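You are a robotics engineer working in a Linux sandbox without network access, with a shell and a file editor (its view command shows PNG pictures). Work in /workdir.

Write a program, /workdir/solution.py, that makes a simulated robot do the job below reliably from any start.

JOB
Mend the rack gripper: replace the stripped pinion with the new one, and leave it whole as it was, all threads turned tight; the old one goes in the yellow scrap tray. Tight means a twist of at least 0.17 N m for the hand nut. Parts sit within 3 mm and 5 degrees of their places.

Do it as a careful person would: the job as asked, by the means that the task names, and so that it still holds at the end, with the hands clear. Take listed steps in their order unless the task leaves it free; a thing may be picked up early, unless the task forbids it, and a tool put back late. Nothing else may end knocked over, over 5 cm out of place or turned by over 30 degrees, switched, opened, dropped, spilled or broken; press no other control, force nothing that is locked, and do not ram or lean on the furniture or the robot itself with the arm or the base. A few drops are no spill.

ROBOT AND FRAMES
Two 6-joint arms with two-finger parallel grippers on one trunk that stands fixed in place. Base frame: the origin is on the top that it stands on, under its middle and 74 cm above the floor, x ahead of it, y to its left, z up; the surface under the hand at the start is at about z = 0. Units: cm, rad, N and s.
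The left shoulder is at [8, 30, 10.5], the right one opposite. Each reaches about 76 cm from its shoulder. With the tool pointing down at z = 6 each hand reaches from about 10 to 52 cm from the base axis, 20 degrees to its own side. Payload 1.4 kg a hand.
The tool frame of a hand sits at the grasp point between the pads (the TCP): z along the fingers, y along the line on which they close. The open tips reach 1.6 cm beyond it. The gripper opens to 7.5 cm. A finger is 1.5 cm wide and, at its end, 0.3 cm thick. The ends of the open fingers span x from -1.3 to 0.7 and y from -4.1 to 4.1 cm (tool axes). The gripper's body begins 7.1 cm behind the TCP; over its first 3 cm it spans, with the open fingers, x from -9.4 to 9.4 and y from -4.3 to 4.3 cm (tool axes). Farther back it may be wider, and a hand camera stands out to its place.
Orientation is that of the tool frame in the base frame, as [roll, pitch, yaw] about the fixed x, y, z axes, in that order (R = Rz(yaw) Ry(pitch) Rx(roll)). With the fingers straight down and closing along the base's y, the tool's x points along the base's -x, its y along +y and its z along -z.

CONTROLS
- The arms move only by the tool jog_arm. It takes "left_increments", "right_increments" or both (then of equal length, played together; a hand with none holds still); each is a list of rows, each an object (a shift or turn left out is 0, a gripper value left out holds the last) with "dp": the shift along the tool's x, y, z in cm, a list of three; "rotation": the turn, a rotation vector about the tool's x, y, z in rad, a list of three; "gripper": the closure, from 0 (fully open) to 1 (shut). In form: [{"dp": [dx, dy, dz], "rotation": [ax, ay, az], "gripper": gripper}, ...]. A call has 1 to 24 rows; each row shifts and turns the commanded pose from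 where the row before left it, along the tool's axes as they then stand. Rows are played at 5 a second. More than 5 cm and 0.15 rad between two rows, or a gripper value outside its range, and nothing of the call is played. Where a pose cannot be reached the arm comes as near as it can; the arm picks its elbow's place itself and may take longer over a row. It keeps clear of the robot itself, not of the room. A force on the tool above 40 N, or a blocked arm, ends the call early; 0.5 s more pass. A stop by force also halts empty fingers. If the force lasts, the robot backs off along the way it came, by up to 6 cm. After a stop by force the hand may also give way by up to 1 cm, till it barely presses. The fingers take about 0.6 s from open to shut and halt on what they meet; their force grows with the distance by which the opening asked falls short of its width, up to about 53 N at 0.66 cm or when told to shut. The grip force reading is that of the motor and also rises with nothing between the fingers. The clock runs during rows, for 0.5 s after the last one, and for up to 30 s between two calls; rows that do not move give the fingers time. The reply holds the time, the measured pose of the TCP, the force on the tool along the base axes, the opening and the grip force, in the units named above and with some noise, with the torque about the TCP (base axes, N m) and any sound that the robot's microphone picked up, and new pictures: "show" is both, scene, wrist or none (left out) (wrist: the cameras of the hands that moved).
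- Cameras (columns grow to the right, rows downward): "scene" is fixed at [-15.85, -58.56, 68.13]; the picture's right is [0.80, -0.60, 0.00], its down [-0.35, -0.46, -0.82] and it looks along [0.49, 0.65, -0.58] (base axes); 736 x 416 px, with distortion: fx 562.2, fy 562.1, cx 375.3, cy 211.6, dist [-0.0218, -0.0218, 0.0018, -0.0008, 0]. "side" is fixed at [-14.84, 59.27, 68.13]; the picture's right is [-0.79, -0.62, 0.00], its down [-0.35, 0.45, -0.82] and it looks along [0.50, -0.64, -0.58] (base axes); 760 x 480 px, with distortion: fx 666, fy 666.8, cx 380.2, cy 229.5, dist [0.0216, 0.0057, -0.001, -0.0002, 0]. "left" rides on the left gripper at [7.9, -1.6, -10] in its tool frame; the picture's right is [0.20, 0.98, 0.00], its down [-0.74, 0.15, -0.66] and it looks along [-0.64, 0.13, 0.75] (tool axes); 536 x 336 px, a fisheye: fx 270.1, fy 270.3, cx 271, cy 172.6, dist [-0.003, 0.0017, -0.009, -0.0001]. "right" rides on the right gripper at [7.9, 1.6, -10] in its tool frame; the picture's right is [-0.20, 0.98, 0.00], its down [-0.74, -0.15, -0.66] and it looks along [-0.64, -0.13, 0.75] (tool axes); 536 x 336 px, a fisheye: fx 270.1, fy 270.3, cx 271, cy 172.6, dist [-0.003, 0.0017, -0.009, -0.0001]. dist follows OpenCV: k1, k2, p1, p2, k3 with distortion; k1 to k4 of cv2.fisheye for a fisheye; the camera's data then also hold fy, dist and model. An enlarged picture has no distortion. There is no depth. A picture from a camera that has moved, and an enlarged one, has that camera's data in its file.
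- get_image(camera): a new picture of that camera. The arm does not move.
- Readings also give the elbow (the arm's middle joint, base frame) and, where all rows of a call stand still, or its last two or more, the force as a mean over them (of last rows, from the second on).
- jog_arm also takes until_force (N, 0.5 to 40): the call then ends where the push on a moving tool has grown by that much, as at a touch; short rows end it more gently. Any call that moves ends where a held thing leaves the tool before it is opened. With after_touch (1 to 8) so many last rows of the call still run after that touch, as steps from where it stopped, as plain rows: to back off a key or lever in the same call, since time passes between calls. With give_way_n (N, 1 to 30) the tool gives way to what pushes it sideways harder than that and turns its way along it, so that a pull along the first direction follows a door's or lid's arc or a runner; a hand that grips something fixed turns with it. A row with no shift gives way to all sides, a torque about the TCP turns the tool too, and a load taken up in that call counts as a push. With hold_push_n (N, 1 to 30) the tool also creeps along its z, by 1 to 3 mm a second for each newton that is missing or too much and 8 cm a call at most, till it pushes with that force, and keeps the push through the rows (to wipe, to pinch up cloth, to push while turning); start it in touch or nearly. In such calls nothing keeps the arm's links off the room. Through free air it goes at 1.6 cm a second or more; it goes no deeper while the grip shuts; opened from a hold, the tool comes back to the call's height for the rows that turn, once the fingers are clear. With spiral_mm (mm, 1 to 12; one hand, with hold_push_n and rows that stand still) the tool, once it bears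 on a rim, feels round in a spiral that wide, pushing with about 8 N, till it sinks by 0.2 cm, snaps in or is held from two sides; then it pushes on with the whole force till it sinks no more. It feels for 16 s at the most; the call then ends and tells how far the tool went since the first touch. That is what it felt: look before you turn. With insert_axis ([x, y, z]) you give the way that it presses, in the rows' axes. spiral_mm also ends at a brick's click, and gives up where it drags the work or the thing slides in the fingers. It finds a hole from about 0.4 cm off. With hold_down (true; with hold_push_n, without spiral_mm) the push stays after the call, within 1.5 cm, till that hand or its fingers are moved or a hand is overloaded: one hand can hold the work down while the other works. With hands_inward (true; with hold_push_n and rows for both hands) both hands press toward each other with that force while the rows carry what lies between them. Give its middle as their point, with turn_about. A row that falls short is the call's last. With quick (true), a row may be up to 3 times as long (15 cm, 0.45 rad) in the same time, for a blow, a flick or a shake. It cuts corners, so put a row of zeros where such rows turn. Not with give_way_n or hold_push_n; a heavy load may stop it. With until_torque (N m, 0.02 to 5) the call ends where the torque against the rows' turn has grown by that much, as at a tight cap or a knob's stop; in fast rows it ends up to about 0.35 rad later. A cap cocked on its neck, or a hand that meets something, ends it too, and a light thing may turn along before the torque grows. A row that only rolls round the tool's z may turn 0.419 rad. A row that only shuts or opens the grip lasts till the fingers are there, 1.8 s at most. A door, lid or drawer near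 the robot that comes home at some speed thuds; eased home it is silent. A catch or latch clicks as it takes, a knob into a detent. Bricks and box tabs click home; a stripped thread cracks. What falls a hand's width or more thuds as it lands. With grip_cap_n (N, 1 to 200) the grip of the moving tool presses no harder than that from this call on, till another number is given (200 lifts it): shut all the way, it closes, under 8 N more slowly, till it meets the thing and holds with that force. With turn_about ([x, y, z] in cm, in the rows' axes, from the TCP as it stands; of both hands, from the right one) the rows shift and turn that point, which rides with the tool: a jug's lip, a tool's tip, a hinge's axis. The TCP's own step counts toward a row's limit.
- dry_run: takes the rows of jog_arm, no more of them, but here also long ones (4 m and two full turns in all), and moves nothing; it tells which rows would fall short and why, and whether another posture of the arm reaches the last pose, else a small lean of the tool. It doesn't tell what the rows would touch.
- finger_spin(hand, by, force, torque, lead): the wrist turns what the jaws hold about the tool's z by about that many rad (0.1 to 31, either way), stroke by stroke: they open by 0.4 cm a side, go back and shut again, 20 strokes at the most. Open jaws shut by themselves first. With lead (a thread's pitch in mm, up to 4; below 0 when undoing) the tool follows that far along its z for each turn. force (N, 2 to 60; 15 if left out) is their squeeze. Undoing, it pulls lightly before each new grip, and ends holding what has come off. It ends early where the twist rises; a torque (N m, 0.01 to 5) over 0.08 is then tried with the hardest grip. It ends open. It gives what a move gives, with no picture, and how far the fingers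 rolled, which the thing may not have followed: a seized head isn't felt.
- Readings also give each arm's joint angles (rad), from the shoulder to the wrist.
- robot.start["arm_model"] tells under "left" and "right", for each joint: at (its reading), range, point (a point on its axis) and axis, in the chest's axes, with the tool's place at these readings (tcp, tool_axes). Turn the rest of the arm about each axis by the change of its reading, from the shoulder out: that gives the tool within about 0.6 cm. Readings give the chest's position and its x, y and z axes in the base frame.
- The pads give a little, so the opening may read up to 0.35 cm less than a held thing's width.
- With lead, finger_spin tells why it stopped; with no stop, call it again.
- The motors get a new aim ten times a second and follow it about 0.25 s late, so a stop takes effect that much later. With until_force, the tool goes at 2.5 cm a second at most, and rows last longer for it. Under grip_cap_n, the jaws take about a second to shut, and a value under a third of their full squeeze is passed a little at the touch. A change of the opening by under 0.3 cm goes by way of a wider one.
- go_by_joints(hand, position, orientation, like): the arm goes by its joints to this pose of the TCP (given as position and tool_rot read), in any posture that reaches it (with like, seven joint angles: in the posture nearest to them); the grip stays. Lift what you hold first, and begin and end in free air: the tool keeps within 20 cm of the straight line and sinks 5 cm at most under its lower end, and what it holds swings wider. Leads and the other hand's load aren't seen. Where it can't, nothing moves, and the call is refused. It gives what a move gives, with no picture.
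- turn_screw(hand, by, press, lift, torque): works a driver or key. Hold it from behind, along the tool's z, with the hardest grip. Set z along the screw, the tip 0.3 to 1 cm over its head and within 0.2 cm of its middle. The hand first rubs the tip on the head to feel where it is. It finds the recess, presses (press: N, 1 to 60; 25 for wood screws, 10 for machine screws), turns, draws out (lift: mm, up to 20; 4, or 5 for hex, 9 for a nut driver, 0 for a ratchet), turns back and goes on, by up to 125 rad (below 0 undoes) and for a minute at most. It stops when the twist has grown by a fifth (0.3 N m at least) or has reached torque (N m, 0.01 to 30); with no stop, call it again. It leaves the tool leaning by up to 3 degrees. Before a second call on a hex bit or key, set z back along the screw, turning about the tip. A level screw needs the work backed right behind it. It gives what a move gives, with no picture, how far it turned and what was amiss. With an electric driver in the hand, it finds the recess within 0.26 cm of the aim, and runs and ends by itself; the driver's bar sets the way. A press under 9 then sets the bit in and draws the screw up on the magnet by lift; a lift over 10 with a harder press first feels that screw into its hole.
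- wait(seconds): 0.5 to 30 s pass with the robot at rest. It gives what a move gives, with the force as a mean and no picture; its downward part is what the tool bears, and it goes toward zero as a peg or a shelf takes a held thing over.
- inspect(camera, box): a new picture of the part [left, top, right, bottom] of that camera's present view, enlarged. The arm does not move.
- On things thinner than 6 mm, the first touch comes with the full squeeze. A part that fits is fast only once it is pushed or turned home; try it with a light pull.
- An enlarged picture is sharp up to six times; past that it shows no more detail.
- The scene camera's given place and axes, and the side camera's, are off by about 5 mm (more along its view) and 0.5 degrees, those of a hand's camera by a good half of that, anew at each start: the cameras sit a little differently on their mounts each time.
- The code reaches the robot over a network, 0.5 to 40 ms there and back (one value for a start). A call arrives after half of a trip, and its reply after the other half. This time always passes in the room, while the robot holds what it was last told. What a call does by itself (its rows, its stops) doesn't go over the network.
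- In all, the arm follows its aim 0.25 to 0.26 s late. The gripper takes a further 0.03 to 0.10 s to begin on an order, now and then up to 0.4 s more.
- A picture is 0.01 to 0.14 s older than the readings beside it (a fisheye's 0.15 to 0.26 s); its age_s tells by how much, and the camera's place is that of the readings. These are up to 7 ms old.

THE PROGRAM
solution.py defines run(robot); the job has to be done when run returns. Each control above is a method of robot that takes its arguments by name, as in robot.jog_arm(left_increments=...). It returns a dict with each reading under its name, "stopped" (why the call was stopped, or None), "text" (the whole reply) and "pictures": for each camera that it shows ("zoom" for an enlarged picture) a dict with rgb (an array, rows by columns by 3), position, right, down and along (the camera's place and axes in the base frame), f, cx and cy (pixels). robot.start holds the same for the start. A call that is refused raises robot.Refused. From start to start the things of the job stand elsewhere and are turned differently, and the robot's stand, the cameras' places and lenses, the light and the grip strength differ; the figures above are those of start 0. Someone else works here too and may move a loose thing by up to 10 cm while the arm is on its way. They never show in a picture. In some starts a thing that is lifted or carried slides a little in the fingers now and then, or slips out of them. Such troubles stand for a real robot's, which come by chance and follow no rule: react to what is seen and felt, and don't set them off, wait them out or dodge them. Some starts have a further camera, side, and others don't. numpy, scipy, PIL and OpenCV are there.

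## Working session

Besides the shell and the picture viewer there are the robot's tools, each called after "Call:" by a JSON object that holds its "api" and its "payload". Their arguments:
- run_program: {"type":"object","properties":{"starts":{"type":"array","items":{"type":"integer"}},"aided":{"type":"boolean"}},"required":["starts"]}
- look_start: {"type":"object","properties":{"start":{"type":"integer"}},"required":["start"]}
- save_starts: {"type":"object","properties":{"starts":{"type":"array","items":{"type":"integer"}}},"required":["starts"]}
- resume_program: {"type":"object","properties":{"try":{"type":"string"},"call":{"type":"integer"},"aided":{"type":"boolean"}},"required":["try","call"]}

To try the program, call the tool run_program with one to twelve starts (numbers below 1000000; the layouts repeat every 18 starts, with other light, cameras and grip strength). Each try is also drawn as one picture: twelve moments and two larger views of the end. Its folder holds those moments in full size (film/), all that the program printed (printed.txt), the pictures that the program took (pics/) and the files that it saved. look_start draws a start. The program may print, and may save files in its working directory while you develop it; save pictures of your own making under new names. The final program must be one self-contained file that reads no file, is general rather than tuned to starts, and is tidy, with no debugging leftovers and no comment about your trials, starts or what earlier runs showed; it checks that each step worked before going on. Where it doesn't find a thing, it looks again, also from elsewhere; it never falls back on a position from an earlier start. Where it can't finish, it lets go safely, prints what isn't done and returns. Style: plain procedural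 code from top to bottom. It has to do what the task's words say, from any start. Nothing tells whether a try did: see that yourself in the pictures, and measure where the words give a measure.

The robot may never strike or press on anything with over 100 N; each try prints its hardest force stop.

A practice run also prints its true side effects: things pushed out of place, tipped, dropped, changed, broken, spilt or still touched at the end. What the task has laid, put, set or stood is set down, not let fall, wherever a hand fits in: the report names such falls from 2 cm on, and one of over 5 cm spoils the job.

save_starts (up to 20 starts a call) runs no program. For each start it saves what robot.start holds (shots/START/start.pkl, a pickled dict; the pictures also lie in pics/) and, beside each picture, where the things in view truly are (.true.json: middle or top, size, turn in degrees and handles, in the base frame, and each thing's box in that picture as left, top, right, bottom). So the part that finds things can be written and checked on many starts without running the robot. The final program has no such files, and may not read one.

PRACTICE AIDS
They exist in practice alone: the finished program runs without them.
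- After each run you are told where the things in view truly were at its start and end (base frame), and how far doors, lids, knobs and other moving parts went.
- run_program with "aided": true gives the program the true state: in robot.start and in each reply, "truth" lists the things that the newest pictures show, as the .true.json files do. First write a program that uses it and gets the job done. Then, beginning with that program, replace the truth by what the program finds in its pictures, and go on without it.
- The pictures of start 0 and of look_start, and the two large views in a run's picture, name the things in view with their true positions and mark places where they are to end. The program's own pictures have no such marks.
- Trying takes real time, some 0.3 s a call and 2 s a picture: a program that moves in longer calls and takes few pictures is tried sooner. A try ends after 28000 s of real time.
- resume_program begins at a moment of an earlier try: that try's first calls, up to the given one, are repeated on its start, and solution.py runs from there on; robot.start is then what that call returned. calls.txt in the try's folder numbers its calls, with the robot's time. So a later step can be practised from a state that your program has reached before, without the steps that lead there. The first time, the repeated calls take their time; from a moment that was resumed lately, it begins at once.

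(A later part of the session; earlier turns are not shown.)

```bash
cd /workdir; ls; ls dev; wc -l dev/p*.py; cat solution.py; cat dev/build.sh
```

```text
dev
mont.py
pics
runs
shots
solution.py
start0
summ.py
v
__pycache__
base.py
build.sh
core.py
dbg.py
drive_full.py
e1.py
e2.py
e3.py
e4.py
e5.py
ed.py
exp.py
fake.py
fitdims.py
log.py
multifit.py
old
p0_head.py
p1_geometry.py
p2_shapes.py
p3_vision.py
p4_arms.py
p5_ways.py
p6_looking.py
p7_finding.py
p8_handling.py
p9_job.py
pk.py
poses13.pkl
rect.py
sol.py
t1.py
t2.py
t3.py
t4.py
t5.py
t_clear.py
t_h.py
t_nut.py
t_pole.py
t_spot.py
   35 dev/p0_head.py
  124 dev/p1_geometry.py
   91 dev/p2_shapes.py
  212 dev/p3_vision.py
  160 dev/p4_arms.py
  174 dev/p5_ways.py
  216 dev/p6_looking.py
  102 dev/p7_finding.py
  329 dev/p8_handling.py
  175 dev/p9_job.py
    6 dev/pk.py
 1624 total
import sys; sys.path.insert(0,'/workdir/dev')
from log import *
def run(robot):
    try:sol.run(Spy(robot))
    except Exception:traceback.print_exc(file=sys.stdout)
#!/bin/bash
cd /workdir/dev; cat p[0-9]_*.py > sol.py; python3 -c "import sol"
```

```bash
cd /workdir; cat dev/p0*.py dev/p1*.py dev/p2*.py
```

```text
"""Replace the stripped pinion of the rack gripper.

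Lengths are in cm. A pose is a 4 x 4 matrix in the base frame. The housing's origin is on the table under its pin,
with x along the studs; a loose part's origin is the middle of its foot.
"""
import cv2
import numpy as np
from scipy.ndimage import gaussian_filter1d, maximum_filter1d
from scipy.optimize import least_squares
from scipy.spatial import ConvexHull
from scipy.spatial.transform import Rotation

TIP = 1.6
JOINTS = [0, 1, 3, 4, 5, 6]
FRICTION = np.array([0.004, 0.01, 0.005, 0.006, 0.007, 0.007])

FLOOR, DECK, PIN_TOP, STUD_TOP, RACK_TOP = 4.1, 5.15, 5.6, 7.2, 9.9
STUD_X, FINGER_Y = 3.3, 5.67
TEETH, TOOTH_PITCH, PITCH_RADIUS = 14, 0.2 * np.pi, 1.4
THREAD_LEAD, THREAD_LENGTH = 0.1 / (2 * np.pi), 0.6
MOST_LEAN, GOOD_FIT = 0.63, 0.58

YAWS = np.arange(TEETH) * 2 * np.pi / TEETH
CELL = 0.4
GRID = np.stack(np.meshgrid(np.arange(-14, 58, CELL), np.arange(-58, 58, CELL), indexing="ij"), -1)


class Trouble(Exception):
    """A step did not work; it may be tried again."""


class NoWay(Trouble):
    """A move cannot be planned; nothing has moved."""


# ---------------------------------------------------------------- geometry

def frame(position=(0, 0, 0), rotation=None):
    T = np.eye(4)
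    T[:3, 3] = position
    if rotation is not None:
        T[:3, :3] = rotation
    return T


def turn(vector):
    return Rotation.from_rotvec(vector).as_matrix()


def turn_vector(R):
    return Rotation.from_matrix(R).as_rotvec()


def upright(position, yaw=0.0):
    return frame(position, turn([0, 0, yaw]))


def downward(position, yaw):
    """A tool pose with the fingers straight down; at yaw 0 the hand's camera is on the -x side."""
    return frame(position, turn([0, 0, yaw]) @ np.diag([-1.0, 1, -1]))


def raised(T, height):
    return frame([0, 0, height]) @ T


def inverse(T):
    return frame(-T[:3, :3].T @ T[:3, 3], T[:3, :3].T)


def carry(T, points):
    return np.asarray(points, float) @ T[:3, :3].T + T[:3, 3]


def difference(A, B):
    """The shift and turn that take B to A, along the axes that both are given in."""
    return np.r_[A[:3, 3] - B[:3, 3], turn_vector(A[:3, :3] @ B[:3, :3].T)]


def displaced(T, change):
    return frame(T[:3, 3] + change[:3], turn(change[3:]) @ T[:3, :3])


def nearest_rotation(M):
    u, _, vt = np.linalg.svd(M)
    return u @ vt


def heading(T):
    return np.arctan2(-T[0, 1], T[1, 1])


def lean(T):
    return np.arccos(np.clip(T[2, 2], -1, 1))


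def askew(T):
    return lean(T) > 0.1


def wrap(angle, period=2 * np.pi):
    return (angle + period / 2) % period - period / 2


def length(v):
    return np.linalg.norm(v, axis=-1)


def segment(a, b, spacing=0.3):
    """Samples of a straight edge; each row holds a point and the edge's direction."""
    a, b = np.array(a, float), np.array(b, float)
    count = max(1, round(length(b - a) / spacing))
    share = (np.arange(count) + 0.5) / count
    return np.c_[a + share[:, None] * (b - a), np.tile((b - a) / length(b - a), (count, 1))]


def rectangle(x, y, z, spacing=0.3):
    corners = [(-x, -y, z), (x, -y, z), (x, y, z), (-x, y, z)]
    return np.vstack([segment(corners[i - 1], corners[i], spacing) for i in range(4)])


def circle(x, y, z, radius, count=24):
    a = np.arange(count) * 2 * np.pi / count
    return np.c_[x + radius * np.cos(a), y + radius * np.sin(a), np.full(count, z), -np.sin(a), np.cos(a), 0 * a]


def block(xs, ys, zs):
    return np.array([(x, y, z) for x in xs for y in ys for z in zs], float)


def drum(x, y, zs, radius):
    return np.vstack([circle(x, y, z, radius, 16)[:, :3] for z in zs])


def placed(T, shape):
    """A shape is a pair: samples of its edges, and the corner points of convex solids that fill it."""
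    edges, solids = shape
    return np.c_[carry(T, edges[:, :3]), edges[:, 3:] @ T[:3, :3].T], [carry(T, s) for s in solids]


def joined(shapes):
    return np.vstack([edges for edges, _ in shapes]), [s for _, solids in shapes for s in solids]


def hidden(points, eye, solids):
    rays = eye - points
    rays /= length(rays)[:, None]
    blocked = np.zeros(len(points), bool)
    for solid in solids:
        faces = ConvexHull(solid).equations
        slope = rays @ faces[:, :3].T
        slope[np.abs(slope) < 1e-9] = 1e-9
        cross = -(points @ faces[:, :3].T + faces[:, 3] + 0.03) / slope
        enter = np.where(slope < 0, cross, -np.inf).max(1)
        leave = np.where(slope > 0, cross, np.inf).min(1)
        blocked |= (enter < leave) & (leave > 0)
    return blocked


# ---------------------------------------------------------------- shapes of the things

def body_shape():
    edges = [rectangle(4.4, 7.6, DECK), rectangle(4.4, 7.6, 3.6, 0.5), rectangle(2.32, 7.23, DECK),
             rectangle(5.52, 8.58, 0.56, 0.5), circle(-STUD_X, 0, STUD_TOP, 0.2, 8), circle(STUD_X, 0, STUD_TOP, 0.2, 8)]
    solids = [block((-4.4, 4.4), (-7.6, 7.6), (3.6, FLOOR))]
    for side in (-1, 1):
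        solids += [block((side * 2.32, side * 4.4), (-7.6, 7.6), (3.6, DECK)),
                   block((-4.4, 4.4), (side * 7.23, side * 7.6), (3.6, DECK))]
    return np.vstack(edges), solids


def rack_shape(teeth=True):
    """The rack on the +x side, with its finger at +y and a gap between two teeth at y = 0."""
    edges = [segment((x, y, 5.6), (x, y, 9.6), 0.4) for x in (-0.865, 0.865) for y in (5.17, 6.38)]
    edges += [segment((x, 5.4, 9.86), (x, 6.2, 9.86)) for x in (-0.865, 0.865)]
    edges.append(segment((-0.6, 6.38, 9.86), (0.6, 6.38, 9.86)))
    if teeth:
        edges.append(segment((1.75, -2.8, 5.14), (2.25, -2.8, 5.14), 0.15))
        edges += [segment((1.25, y + side * 0.066, 5.14), (1.69, y + side * 0.223, 5.14), 0.22)
                  for y in (np.arange(-4, 6) + 0.5) * TOOTH_PITCH for side in (-1, 1)]
    solids = [block((-0.865, 0.865), (5.17, 6.38), (FLOOR, 9.86)), block((-0.75, 0.75), (4.95, 5.3), (7.4, 9.7))]
    return np.vstack(edges), solids


def nut_shape():
    edges = [circle(0, 0, 1.3, 1.172, 48), circle(0, 0, 1.3, 0.336, 20), circle(0, 0, 0.44, 1.2, 48),
             circle(0, 0, 0, 0.7, 30), circle(0, 0, 0, 0.336, 20)]
    return np.vstack(edges), [drum(0, 0, (0.44, 1.3), 1.19), drum(0, 0, (0, 0.44), 0.7)]


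def cover_shape():
    """The cover is clear, so it hides nothing."""
    edges = [rectangle(4.39, 2.795, z) for z in (0.02, 0.78)]
    edges += [circle(x, 0, z, radius, count) for z in (0.02, 0.78)
              for x, radius, count in ((-STUD_X, 0.37, 12), (0, 0.88, 24), (STUD_X, 0.37, 12))]
    return np.vstack(edges), []


def pinion_shape():
    flank = [(1.2, 0.146), (1.4, 0.134), (1.58, 0.061)]
    tooth = [segment((a[0], side * a[1], z), (b[0], side * b[1], z), 0.1)
             for a, b in zip(flank, flank[1:]) for side in (-1, 1) for z in (0, 1)]
    tooth += [segment((1.6, -0.03, z), (1.6, 0.03, z)) for z in (0, 1)]
    hub = [circle(0, 0, 2.4, 0.7, 30), circle(0, 0, 2.4, 0.333, 20), circle(0, 0, 2.3, 0.8, 30), circle(0, 0, 0, 0.333, 20)]
    solids = [drum(0, 0, (0, 1), 1.66), np.r_[drum(0, 0, (0, 2.3), 0.8), drum(0, 0, [2.4], 0.7)]]
    return joined([(np.vstack(hub), solids)]
                  + [placed(upright([0, 0, 0], k * 2 * np.pi / TEETH), (np.vstack(tooth), [])) for k in range(TEETH)])


def finger_shape(opening):
    edges, solids = [], []
    for side in (-1, 1):
        at = np.array([0, side * opening / 2, 0])
        mirror = np.array([1, side, 1])
        for a, b in (((0.66, 0.243, 1.2), (0.666, 0.545, -0.5)), ((0.698, 0.655, -1.3), (0.707, 1.779, -4)),
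                     ((-1.6, -0.047, 0), (-3.82, 0.069, -2.5)), ((0.49, 0.08, TIP), (0.49, 0.2, TIP))):
            edges.append(segment(at + mirror * a, at + mirror * b, 0.06 if a[2] == TIP else 0.15))
        tip = np.r_[block((0.72, -0.7), (-0.03, 0.28), [1.68]), block((0.75, -2.7), (-0.03, 0.72), [-1.2])]
        root = np.r_[tip[4:], block((0.8, -8), (-0.03, 3.2), [-7])]
        solids += [at + mirror * tip, at + mirror * root]
    return np.vstack(edges), solids


def hand_points(opening):
    """Points on the underside of the fingers, the gripper's body and its camera (tool axes)."""
    points = [block(np.linspace(0.7, back, 4), (-opening / 2 - thick, opening / 2 + thick, -opening / 2, opening / 2), [z])
              for z, back, thick in ((TIP, -0.6, 0.25), (0, -1.7, 0.5), (-1.3, -2.8, 0.7), (-2.6, -3.9, 1.2),
                                     (-4, -5.2, 1.8), (-5.5, -6.6, 2.2))]
    points += [block(np.linspace(-9.4, 1.5, 6), np.linspace(-5, 5, 5), [-7]), block((4, 6, 8, 9.6), (-3, 0, 3), [-8.5])]
    return np.vstack(points)


def new_part(name, colour, place):
    """A part with its place in the housing. It looks the same again after a turn by its period, if it is not round.

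    The fingers open to its gape and grip it across its width, with their tips at grip above its foot.
    """
    part = {"name": name, "colour": colour, "place": frame(place), "seated": True, "lost": False}
    if colour == "blue":
        part.update(shape=nut_shape(), outline=np.r_[drum(0, 0, (0.44, 1.3), 1.25), drum(0, 0, [0], 0.7)],
                    width=2.25, gape=3.55, grip=0.25, period=0)
    elif colour == "tinted":
        part.update(shape=cover_shape(), outline=np.r_[rectangle(4.4, 2.8, 0, 0.8), rectangle(4.4, 2.8, 0.8, 0.8)][:, :3],
                    width=5.5, gape=6.25, grip=0.15, period=np.pi)
    else:
        part.update(shape=pinion_shape(), outline=np.r_[drum(0, 0, (0, 1), 1.6), drum(0, 0, [2.4], 0.8)],
                    width=1.5, gape=2.8, grip=1.3, period=2 * np.pi / TEETH)
    return dict(part, height=part["outline"][:, 2].max(), radius=length(part["outline"][:, :2]).max())
```

```bash
cd /workdir; cat dev/p3*.py dev/p4*.py
```

```text
# ---------------------------------------------------------------- fitting shapes to pictures

def camera_pose(picture):
    return frame(picture["position"], nearest_rotation(np.c_[picture["right"], picture["down"], picture["along"]]))


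def project(picture, points):
    points = carry(inverse(picture["pose"]), points)
    xy = points[:, :2] / np.maximum(points[:, 2:], 1e-3)
    if picture.get("model") == "fisheye":
        r = np.maximum(length(xy), 1e-9)
        angle = np.arctan(r)
        xy = xy * (angle * np.polyval([*picture["dist"][::-1], 1], np.minimum(angle, 1.2) ** 2) / r)[:, None]
    elif "dist" in picture:
        r2 = np.minimum((xy ** 2).sum(1), 1.5)
        xy = xy * np.polyval([*picture["dist"][1::-1], 1], r2)[:, None]
    return xy * [picture["f"], picture.get("fy", picture["f"])] + [picture["cx"], picture["cy"]]


def within(picture, pixels, margin=4):
    size = np.array(picture["rgb"].shape[1::-1])
    return ((pixels >= margin) & (pixels <= size - 1 - margin)).all(-1)


def shrunk(picture, point, scale):
    """An enlarged picture with no more than so many pixels to a cm at this point."""
    share = min(1, scale * length(point - picture["pose"][:3, 3]) / picture["f"])
    return dict(picture, rgb=cv2.resize(picture["rgb"], None, fx=share, fy=share, interpolation=cv2.INTER_AREA),
                tones=cv2.resize(picture["tones"], None, fx=share, fy=share, interpolation=cv2.INTER_AREA),
                f=share * picture["f"], **{key: share * (picture[key] + 0.5) - 0.5 for key in ("cx", "cy")})


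def edge_pixels(picture, T, edges):
    points = carry(T, edges[:, :3])
    pixels = project(picture, points)
    along = project(picture, points + 0.01 * edges[:, 3:] @ T[:3, :3].T) - pixels
    return pixels, np.c_[along[:, 1], -along[:, 0]] / np.maximum(length(along), 1e-9)[:, None]


def visible_edges(picture, T, shape):
    """The edge samples that are in the picture and not behind the shape itself or one of the picture's screens."""
    edges, solids = shape
    points = carry(T, edges[:, :3])
    seen = ~hidden(points, picture["pose"][:3, 3], [carry(T, solid) for solid in solids] + picture["screens"])
    return edges[seen & within(picture, project(picture, points))]


def nearest_edges(picture, pixels, normals, reach):
    """How far along its normal each pixel is from a colour edge, and how strong that edge is."""
    steps = np.arange(-reach - 2, reach + 2.01, 0.5)
    profile = 0
    for aside in (-1.2, 0, 1.2):
        spots = (pixels + aside * normals[:, ::-1] * [-1, 1])[:, None] + steps[:, None] * normals[:, None]
        profile = profile + cv2.remap(picture["tones"], spots.astype(np.float32), None, cv2.INTER_LINEAR,
                                      borderMode=cv2.BORDER_REPLICATE) / 3
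    slope = 2 * length(gaussian_filter1d(profile, 1.5, axis=1, order=1))
    peak = np.zeros(slope.shape, bool)
    peak[:, 4:-4] = (slope[:, 4:-4] >= slope[:, 3:-5]) & (slope[:, 4:-4] > slope[:, 5:-3])
    merit = peak * np.sqrt(slope) * np.exp(-(steps / reach) ** 2)
    best = np.clip(merit.argmax(1), 1, len(steps) - 2)
    before, top, after = (slope[np.arange(len(best)), best + k] for k in (-1, 0, 1))
    offset = steps[best] + np.clip(0.25 * (before - after) / np.minimum(before - 2 * top + after, -1e-9), -0.5, 0.5)
    return offset, top * peak.any(1)


def edge_field(picture):
    """At each pixel, twice the direction across the edge there, as a vector whose length tells how clear it is."""
    smooth = cv2.GaussianBlur(picture["tones"], (0, 0), 1.5)
    slope = cv2.Sobel(smooth, -1, 1, 0) / 8 + 1j * cv2.Sobel(smooth, -1, 0, 1) / 8
    field = (slope ** 2).sum(2) / ((np.abs(slope) ** 2).sum(2) + 3)
    return cv2.GaussianBlur(np.dstack([field.real, field.imag]).astype(np.float32), (0, 0), 1.5)


def best_guesses(picture, guesses, shape, span):
    """The guessed poses, each moved level by up to span cm to where it best lies on the picture's edges; best first."""
    eye, middle = picture["pose"], shape[0][:, :3].mean(0)
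    scale = picture["f"] / max(carry(inverse(eye) @ guesses[0], middle)[2], 5)
    reach = int(min(span * scale, 200))
    field = np.pad(edge_field(picture), ((reach, reach), (reach, reach), (0, 0)))
    found = []
    for T in guesses:
        pixels, normals = edge_pixels(picture, T, visible_edges(picture, T, shape))
        score = np.zeros((2 * reach + 1, 2 * reach + 1), np.float32)
        for (u, v), normal in zip(np.round(pixels).astype(int), (normals @ [1, 1j]) ** 2):
            score += field[v:v + 2 * reach + 1, u:u + 2 * reach + 1] @ np.float32([normal.real, normal.imag])
        v, u = np.unravel_index(score.argmax(), score.shape)
        ray = carry(T, middle) - eye[:3, 3]
        moved = ray + eye[:3, :2] @ [u - reach, v - reach] / scale
        found.append((score.max() / (len(pixels) + 30), frame(moved * ray[2] / moved[2] - ray) @ T))
    return [T for _, T in sorted(found, key=lambda pair: -pair[0])]


def fit_shape(picture, T, shape, freedom, reaches=(14, 11, 8, 6, 4, 3, 2.5)):
    """Pull a shape's pose onto the picture's edges; freedom tells how far it may be off along and about its axes.

    Returns the pose and the share of its visible edges that the picture bears out.
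    """
    guess, firmness = T, 0.5 / np.square(freedom)
    for reach in reaches:
        edges = visible_edges(picture, T, shape)
        if len(edges) < 20:
            return T, 0.0
        pixels, normals = edge_pixels(picture, T, edges)
        offset, strength = nearest_edges(picture, pixels, normals, reach)
        found = pixels + offset[:, None] * normals

        def misses(pose):
            return ((project(picture, carry(pose, edges[:, :3])) - found) * normals).sum(1)

        for _ in range(3):
            miss = misses(T)
            J = np.array([misses(T @ displaced(np.eye(4), step)) - miss for step in 1e-4 * np.eye(6)]).T / 1e-4
            weight = np.clip((strength - 1) / 6, 0, 1) / (1 + (4 * miss / reach) ** 2)
            strayed = difference(inverse(guess) @ T, np.eye(4))
            step = np.linalg.solve(J.T @ (J * weight[:, None]) + np.diag(firmness),
                                   -J.T @ (weight * miss) - firmness * strayed)
            T = T @ displaced(np.eye(4), step)
    return T, np.sum((np.abs(misses(T)) < 0.4 * reaches[-1]) & (strength > 1.8)) / max(len(edges), len(shape[0]) / 4)


def find_shape(picture, guesses, shape, span, freedom, tries=2):
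    """The best fit that starts from one of the guessed poses; a weak one is tried again from nearer and farther."""
    starts, best = best_guesses(picture, guesses, shape, span)[:tries], (guesses[0], 0.0)
    for _ in range(3):
        fit = max((fit_shape(picture, T, shape, freedom) for T in starts), key=lambda fit: fit[1])
        if fit[1] <= best[1]:
            break
        best, ray = fit, carry(fit[0], shape[0][:, :3].mean(0)) - picture["pose"][:3, 3]
        if fit[1] > 0.8:
            break
        starts = [frame(stretch * ray) @ fit[0] for stretch in (-0.04, 0, 0.04)]
    return best


# ---------------------------------------------------------------- colours, seen from above

def table_colour(picture):
    rgb = picture["rgb"] + 4.0
    return np.median(rgb[(rgb[..., 1] > 1.1 * rgb[..., 0]) & (rgb[..., 1] > 0.95 * rgb[..., 2]) & (rgb[..., 1] > 45)], 0)


def colour_mask(picture, colour):
    """Colours are judged against the table's green, which takes out the camera's cast."""
    logs = np.log((cv2.GaussianBlur(picture["rgb"].astype(np.float32), (0, 0), 0.8) + 4) / picture["green"])
    red, light, blue = logs[..., 0] - logs[..., 1], logs[..., 1], logs[..., 2] - logs[..., 1]
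    pale, warm = red + blue, red - blue
    return {"table": (pale < 0.11) & (pale > -0.3) & (np.abs(warm) < 0.3) & (light > -1.1),
            "white": (pale > 0.14) & (pale < 0.55) & (np.abs(warm) < 0.35) & (light > -0.2),
            "tinted": (pale > 0.06) & (pale < 0.22) & (warm < -0.02) & (light > -0.55) & (light < 0.3),
            "blue": (blue > 0.45) & (warm < -0.6),
            "brown": (red > 0.2) & (red < 0.75) & (warm > 0.33) & (blue > -0.65) & (light < -0.1),
            "yellow": (blue < -0.65) & (red < 0.8),
            "red": red > 0.8}[colour]


def plan_view(picture, colour, height):
    """For each cell of the grid, whether the picture shows this colour at that height over it."""
    pixels = project(picture, np.c_[GRID.reshape(-1, 2), np.full(GRID[..., 0].size, height)]).reshape(GRID.shape)
    mask = colour_mask(picture, colour).astype(np.float32)
    return cv2.remap(mask, pixels.astype(np.float32), None, cv2.INTER_LINEAR)


def footprint(cells, T, half):
    """Which of the cells lie in a rectangle about the pose T."""
    return (np.abs((cells - T[:2, 3]) @ upright([0, 0, 0], heading(T))[:2, :2]) <= half).all(-1)


def colour_pattern(colour):
    """What a thing looks like from above, as patches.

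    Each has a colour, a height, a middle, an outer and an inner half size, and the colour's share in it when the
    thing is not there and when it is.
    """
    if colour == "red":
        return ([("red", 8.3, (0, y), (0.8, 0.6), 0, -0.1, 1) for y in (-5.8, 5.8)]
                + [("table", 4.5, (0, 0), (4.2, 7.4), 0, 0.5, 0), ("table", 2, (0, 0), (10, 13), (7, 10), -0.2, 1)])
    height, half = (0.5, (4.4, 2.8)) if colour == "tinted" else (1, (0.9, 0.9))
    gap = 1.3 if half[0] < 1 else 0.6
    ring = ((0, 0), np.add(half, gap + 1.2), np.add(half, gap))
    return [(colour, height, (0, 0), half, 0, 0, 1), ("table", height, (0, 0), half, 0, 0.5 + (colour == "tinted"), 0),
            (colour, height, *ring, 0.3 + 0.4 * (gap < 1), 0), ("table", height, *ring, -0.3, 1)]


def spot(picture, colour, alone=True):
    """Places where a thing of this colour may stand, alone or among others, as pairs of a score (up to 1) and a pose."""
    patches = [(plan_view(picture, shade, height), *rest) for shade, height, *rest in colour_pattern(colour)
               if alone or shade == colour]
    yaws = np.arange(-9, 9) * np.pi / 18 if colour in ("red", "tinted") else [0]
    scores = np.ones((len(yaws), *GRID.shape[:2]), np.float32)
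    for score, yaw in zip(scores, yaws):
        for seen, middle, outer, inner, absent, present in patches:
            reach = np.ceil((length(middle) + length(outer)) / CELL)
            cells = CELL * np.mgrid[-reach:reach + 1, -reach:reach + 1].transpose(1, 2, 0)
            T = upright([0, 0, 0], yaw) @ frame([*middle, 0])
            kernel = footprint(cells, T, outer) & ~footprint(cells, T, np.subtract(inner, 1e-6))
            share = cv2.filter2D(seen, -1, (kernel / kernel.sum()).astype(np.float32))
            score *= np.maximum((share - absent) / (present - absent), 0)
    best, places = scores.max(0), []
    for _ in range(4):
        cell = np.unravel_index(best.argmax(), best.shape)
        places.append((float(best[cell]), upright([*GRID[cell], 0], yaws[scores[:, cell[0], cell[1]].argmax()])))
        best[length(GRID - GRID[cell]) < 1 + length(patches[0][2])] = -1
    return places


def spot_tray(picture):
    """The radius and the pose of the largest yellow disc that the picture shows."""
    yellow = cv2.morphologyEx((plan_view(picture, "yellow", 1.6) > 0.5).astype(np.uint8), cv2.MORPH_CLOSE, np.ones((3, 3)))
    radii = CELL * cv2.distanceTransform(yellow, cv2.DIST_L2, 5)
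    return radii.max(), upright([*GRID[radii >= radii.max() - 0.3].mean(0), 0.4])


# ---------------------------------------------------------------- arms

def tool_reading(reply, hand):
    return frame(reply[hand + "_position"], Rotation.from_euler("xyz", reply[hand + "_tool_rot"]).as_matrix())


def new_arm(start, hand):
    """An arm's model and state.

    "joints" and "aim" are in the motors' terms; the true joint angles differ from theirs by "offsets". "mount" is
    the camera's pose in the tool's frame, and "hold" that of the "held" part.
    """
    model = start["arm_model"][hand]
    chest = frame(start["chest position"], nearest_rotation(np.array(start["chest axes"]).T))
    axes = np.array(model["axis"])[JOINTS] @ chest[:3, :3].T
    arm = {"hand": hand, "rest": np.array(model["at"])[JOINTS], "range": np.array(model["range"])[JOINTS],
           "axes": axes / length(axes)[:, None], "pivots": carry(chest, np.array(model["point"])[JOINTS]),
           "tool": chest @ frame(model["tcp"], nearest_rotation(np.array(model["tool_axes"]).T)),
           "offsets": np.zeros(6), "mount": inverse(tool_reading(start, hand)) @ camera_pose(start["pictures"][hand]),
           "held": None, "hold": None, "mounted": False, "calibrated": False}
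    note_reply(arm, start)
    start_afresh(arm)
    return arm


def start_afresh(arm):
    arm.update(aim=forward(arm, arm["joints"])[0], meant=arm["joints"], drag=np.zeros(6))


def note_reply(arm, reply):
    hand = arm["hand"]
    joints = np.array(reply[hand + "_joint angles"])[JOINTS]
    finer = solve_joints(arm, tool_reading(reply, hand), joints)
    arm.update(joints=joints if finer is None else finer, opening=reply[hand + "_opening"])
    return reply


def forward(arm, joints):
    """The tool's pose at these joint angles, and its Jacobian."""
    T, axes, pivots = np.eye(4), [], []
    for axis, pivot, R in zip(arm["axes"], arm["pivots"], turn(arm["axes"] * (joints - arm["rest"])[:, None])):
        axes.append(T[:3, :3] @ axis)
        pivots.append(carry(T, pivot))
        T = T @ frame(pivot - R @ pivot, R)
    T = T @ arm["tool"]
    return T, np.c_[np.cross(axes, T[:3, 3] - pivots), axes].T


def polar(arm, position):
    """The distance and bearing of a place from the arm's base."""
    x, y = position[:2] - arm["pivots"][0, :2]
    return np.hypot(x, y), np.arctan2(y, x)


def solve_joints(arm, T, joints=None):
    """Joint angles, elbow up, that put the tool at T; None if it is out of reach."""
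    if joints is None:
        bearing = polar(arm, carry(T @ inverse(arm["tool"]), arm["pivots"][5]))[1]
        joints = np.array([bearing * np.sign(arm["axes"][0, 2]), 0.3, 1.6, 1.2, np.pi / 2,
                           wrap(heading(T) - bearing) * np.sign(arm["axes"][5, 2])])
    for _ in range(14):
        pose, J = forward(arm, joints)
        miss = difference(T, pose)
        if np.abs(miss).max() < 2e-4:
            return joints
        step = np.linalg.lstsq(J, miss, rcond=None)[0]
        joints = joints + step * min(1, 0.5 / np.abs(step).max())
    return None


def true_pose(arm):
    return forward(arm, arm["joints"] + arm["offsets"])[0]


def meant_pose(arm):
    return forward(arm, arm["meant"] + arm["offsets"])[0]


def joints_for(arm, T, margin=0.04):
    """The motors' angles that truly put the tool at T; None if they cannot."""
    joints = solve_joints(arm, T)
    if joints is None:
        return None
    joints = joints - arm["offsets"]
    return joints if np.all((joints > arm["range"][:, 0] + margin) & (joints < arm["range"][:, 1] - margin)) else None


def leaning_joints(arm, T):
    """The motors' angles for T, with the fingers leaning outward as far as the wrist needs it."""
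    bearing, angle = polar(arm, T[:3, 3])[1], 0
    while angle < 1:
        joints = solve_joints(arm, displaced(T, angle * np.array([0, 0, 0, np.sin(bearing), -np.cos(bearing), 0])))
        excess = 0.15 if joints is None else joints[3] - arm["offsets"][3] - arm["range"][3, 1] + 0.02
        if excess <= 0:
            return np.clip(joints - arm["offsets"], arm["range"][:, 0] + 0.015, arm["range"][:, 1] - 0.015)
        angle += 0.6 * excess + 0.004
    raise NoWay(f"the {arm['hand']} hand cannot reach {np.round(T[:3, 3], 1)}")


def play(robot, arm, way, opening=None, **options):
    """Lead the motors through a list of joint angles, one row for each, aiming ahead of each joint's friction.

    With an opening, the fingers go to it first. Notices when a held part has left the fingers.
    """
    rows = [] if opening is None else [{"gripper": 1 - opening / 7.5}]
    for joints in way:
        arm["drag"] = np.clip(arm["drag"] + (joints - arm["meant"]) / 0.003, -1, 1)
        arm["meant"] = joints
        aimed = np.clip(joints + arm["drag"] * FRICTION, arm["range"][:, 0] + 0.014, arm["range"][:, 1] - 0.014)
        before, arm["aim"] = arm["aim"], forward(arm, aimed)[0]
        step = inverse(before) @ arm["aim"]
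        rows.append({"dp": step[:3, 3].tolist(), "rotation": turn_vector(step[:3, :3]).tolist()})
    for first in range(0, len(rows), 24):
        reply = note_reply(arm, robot.jog_arm(**{arm["hand"] + "_increments": rows[first:first + 24]},
                                              quick=True, **options))
        if reply["stopped"]:
            start_afresh(arm)
        part = arm["held"]
        if part and arm["opening"] < part["squeezed"] + 0.25:
            part.update(pose=true_pose(arm) @ arm["hold"], lost=True)
            arm["held"] = None
            raise Trouble(f"the {part['name']} slipped out of the fingers")
        if reply["stopped"]:
            if "until_torque" in options:
                break
            raise Trouble(f"the {arm['hand']} arm was stopped: {reply['stopped']}")
    return reply


def correct_aim(arm, share):
    """In free air the motors' place tells where their aim lies; the next rows make up for its error."""
    told = forward(arm, arm["joints"] + arm["drag"] * FRICTION)[0]
    arm["aim"] = displaced(arm["aim"], share * difference(told, arm["aim"]))


def straight(arm, here, T, step):
    """Joint angles along the straight way between two true poses."""
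    change = difference(T, here)
    count = int(max(length(change[:3]) / step, length(change[3:]) / 0.15)) + 1
    return [leaning_joints(arm, displaced(here, change * (k + 1) / count)) for k in range(count)]


def glide(robot, arm, T, step=0.4):
    way = straight(arm, meant_pose(arm), T, step)
    return play(robot, arm, way + way[-1:])


def shift_up(robot, arm, height, step=0.4):
    return glide(robot, arm, raised(meant_pose(arm), height), step)


def set_opening(robot, arm, opening, **options):
    return play(robot, arm, [], opening, **options)


def held_up(arm):
    """How far the tool stays above the place that it is sent to."""
    return true_pose(arm)[2, 3] - meant_pose(arm)[2, 3]
```

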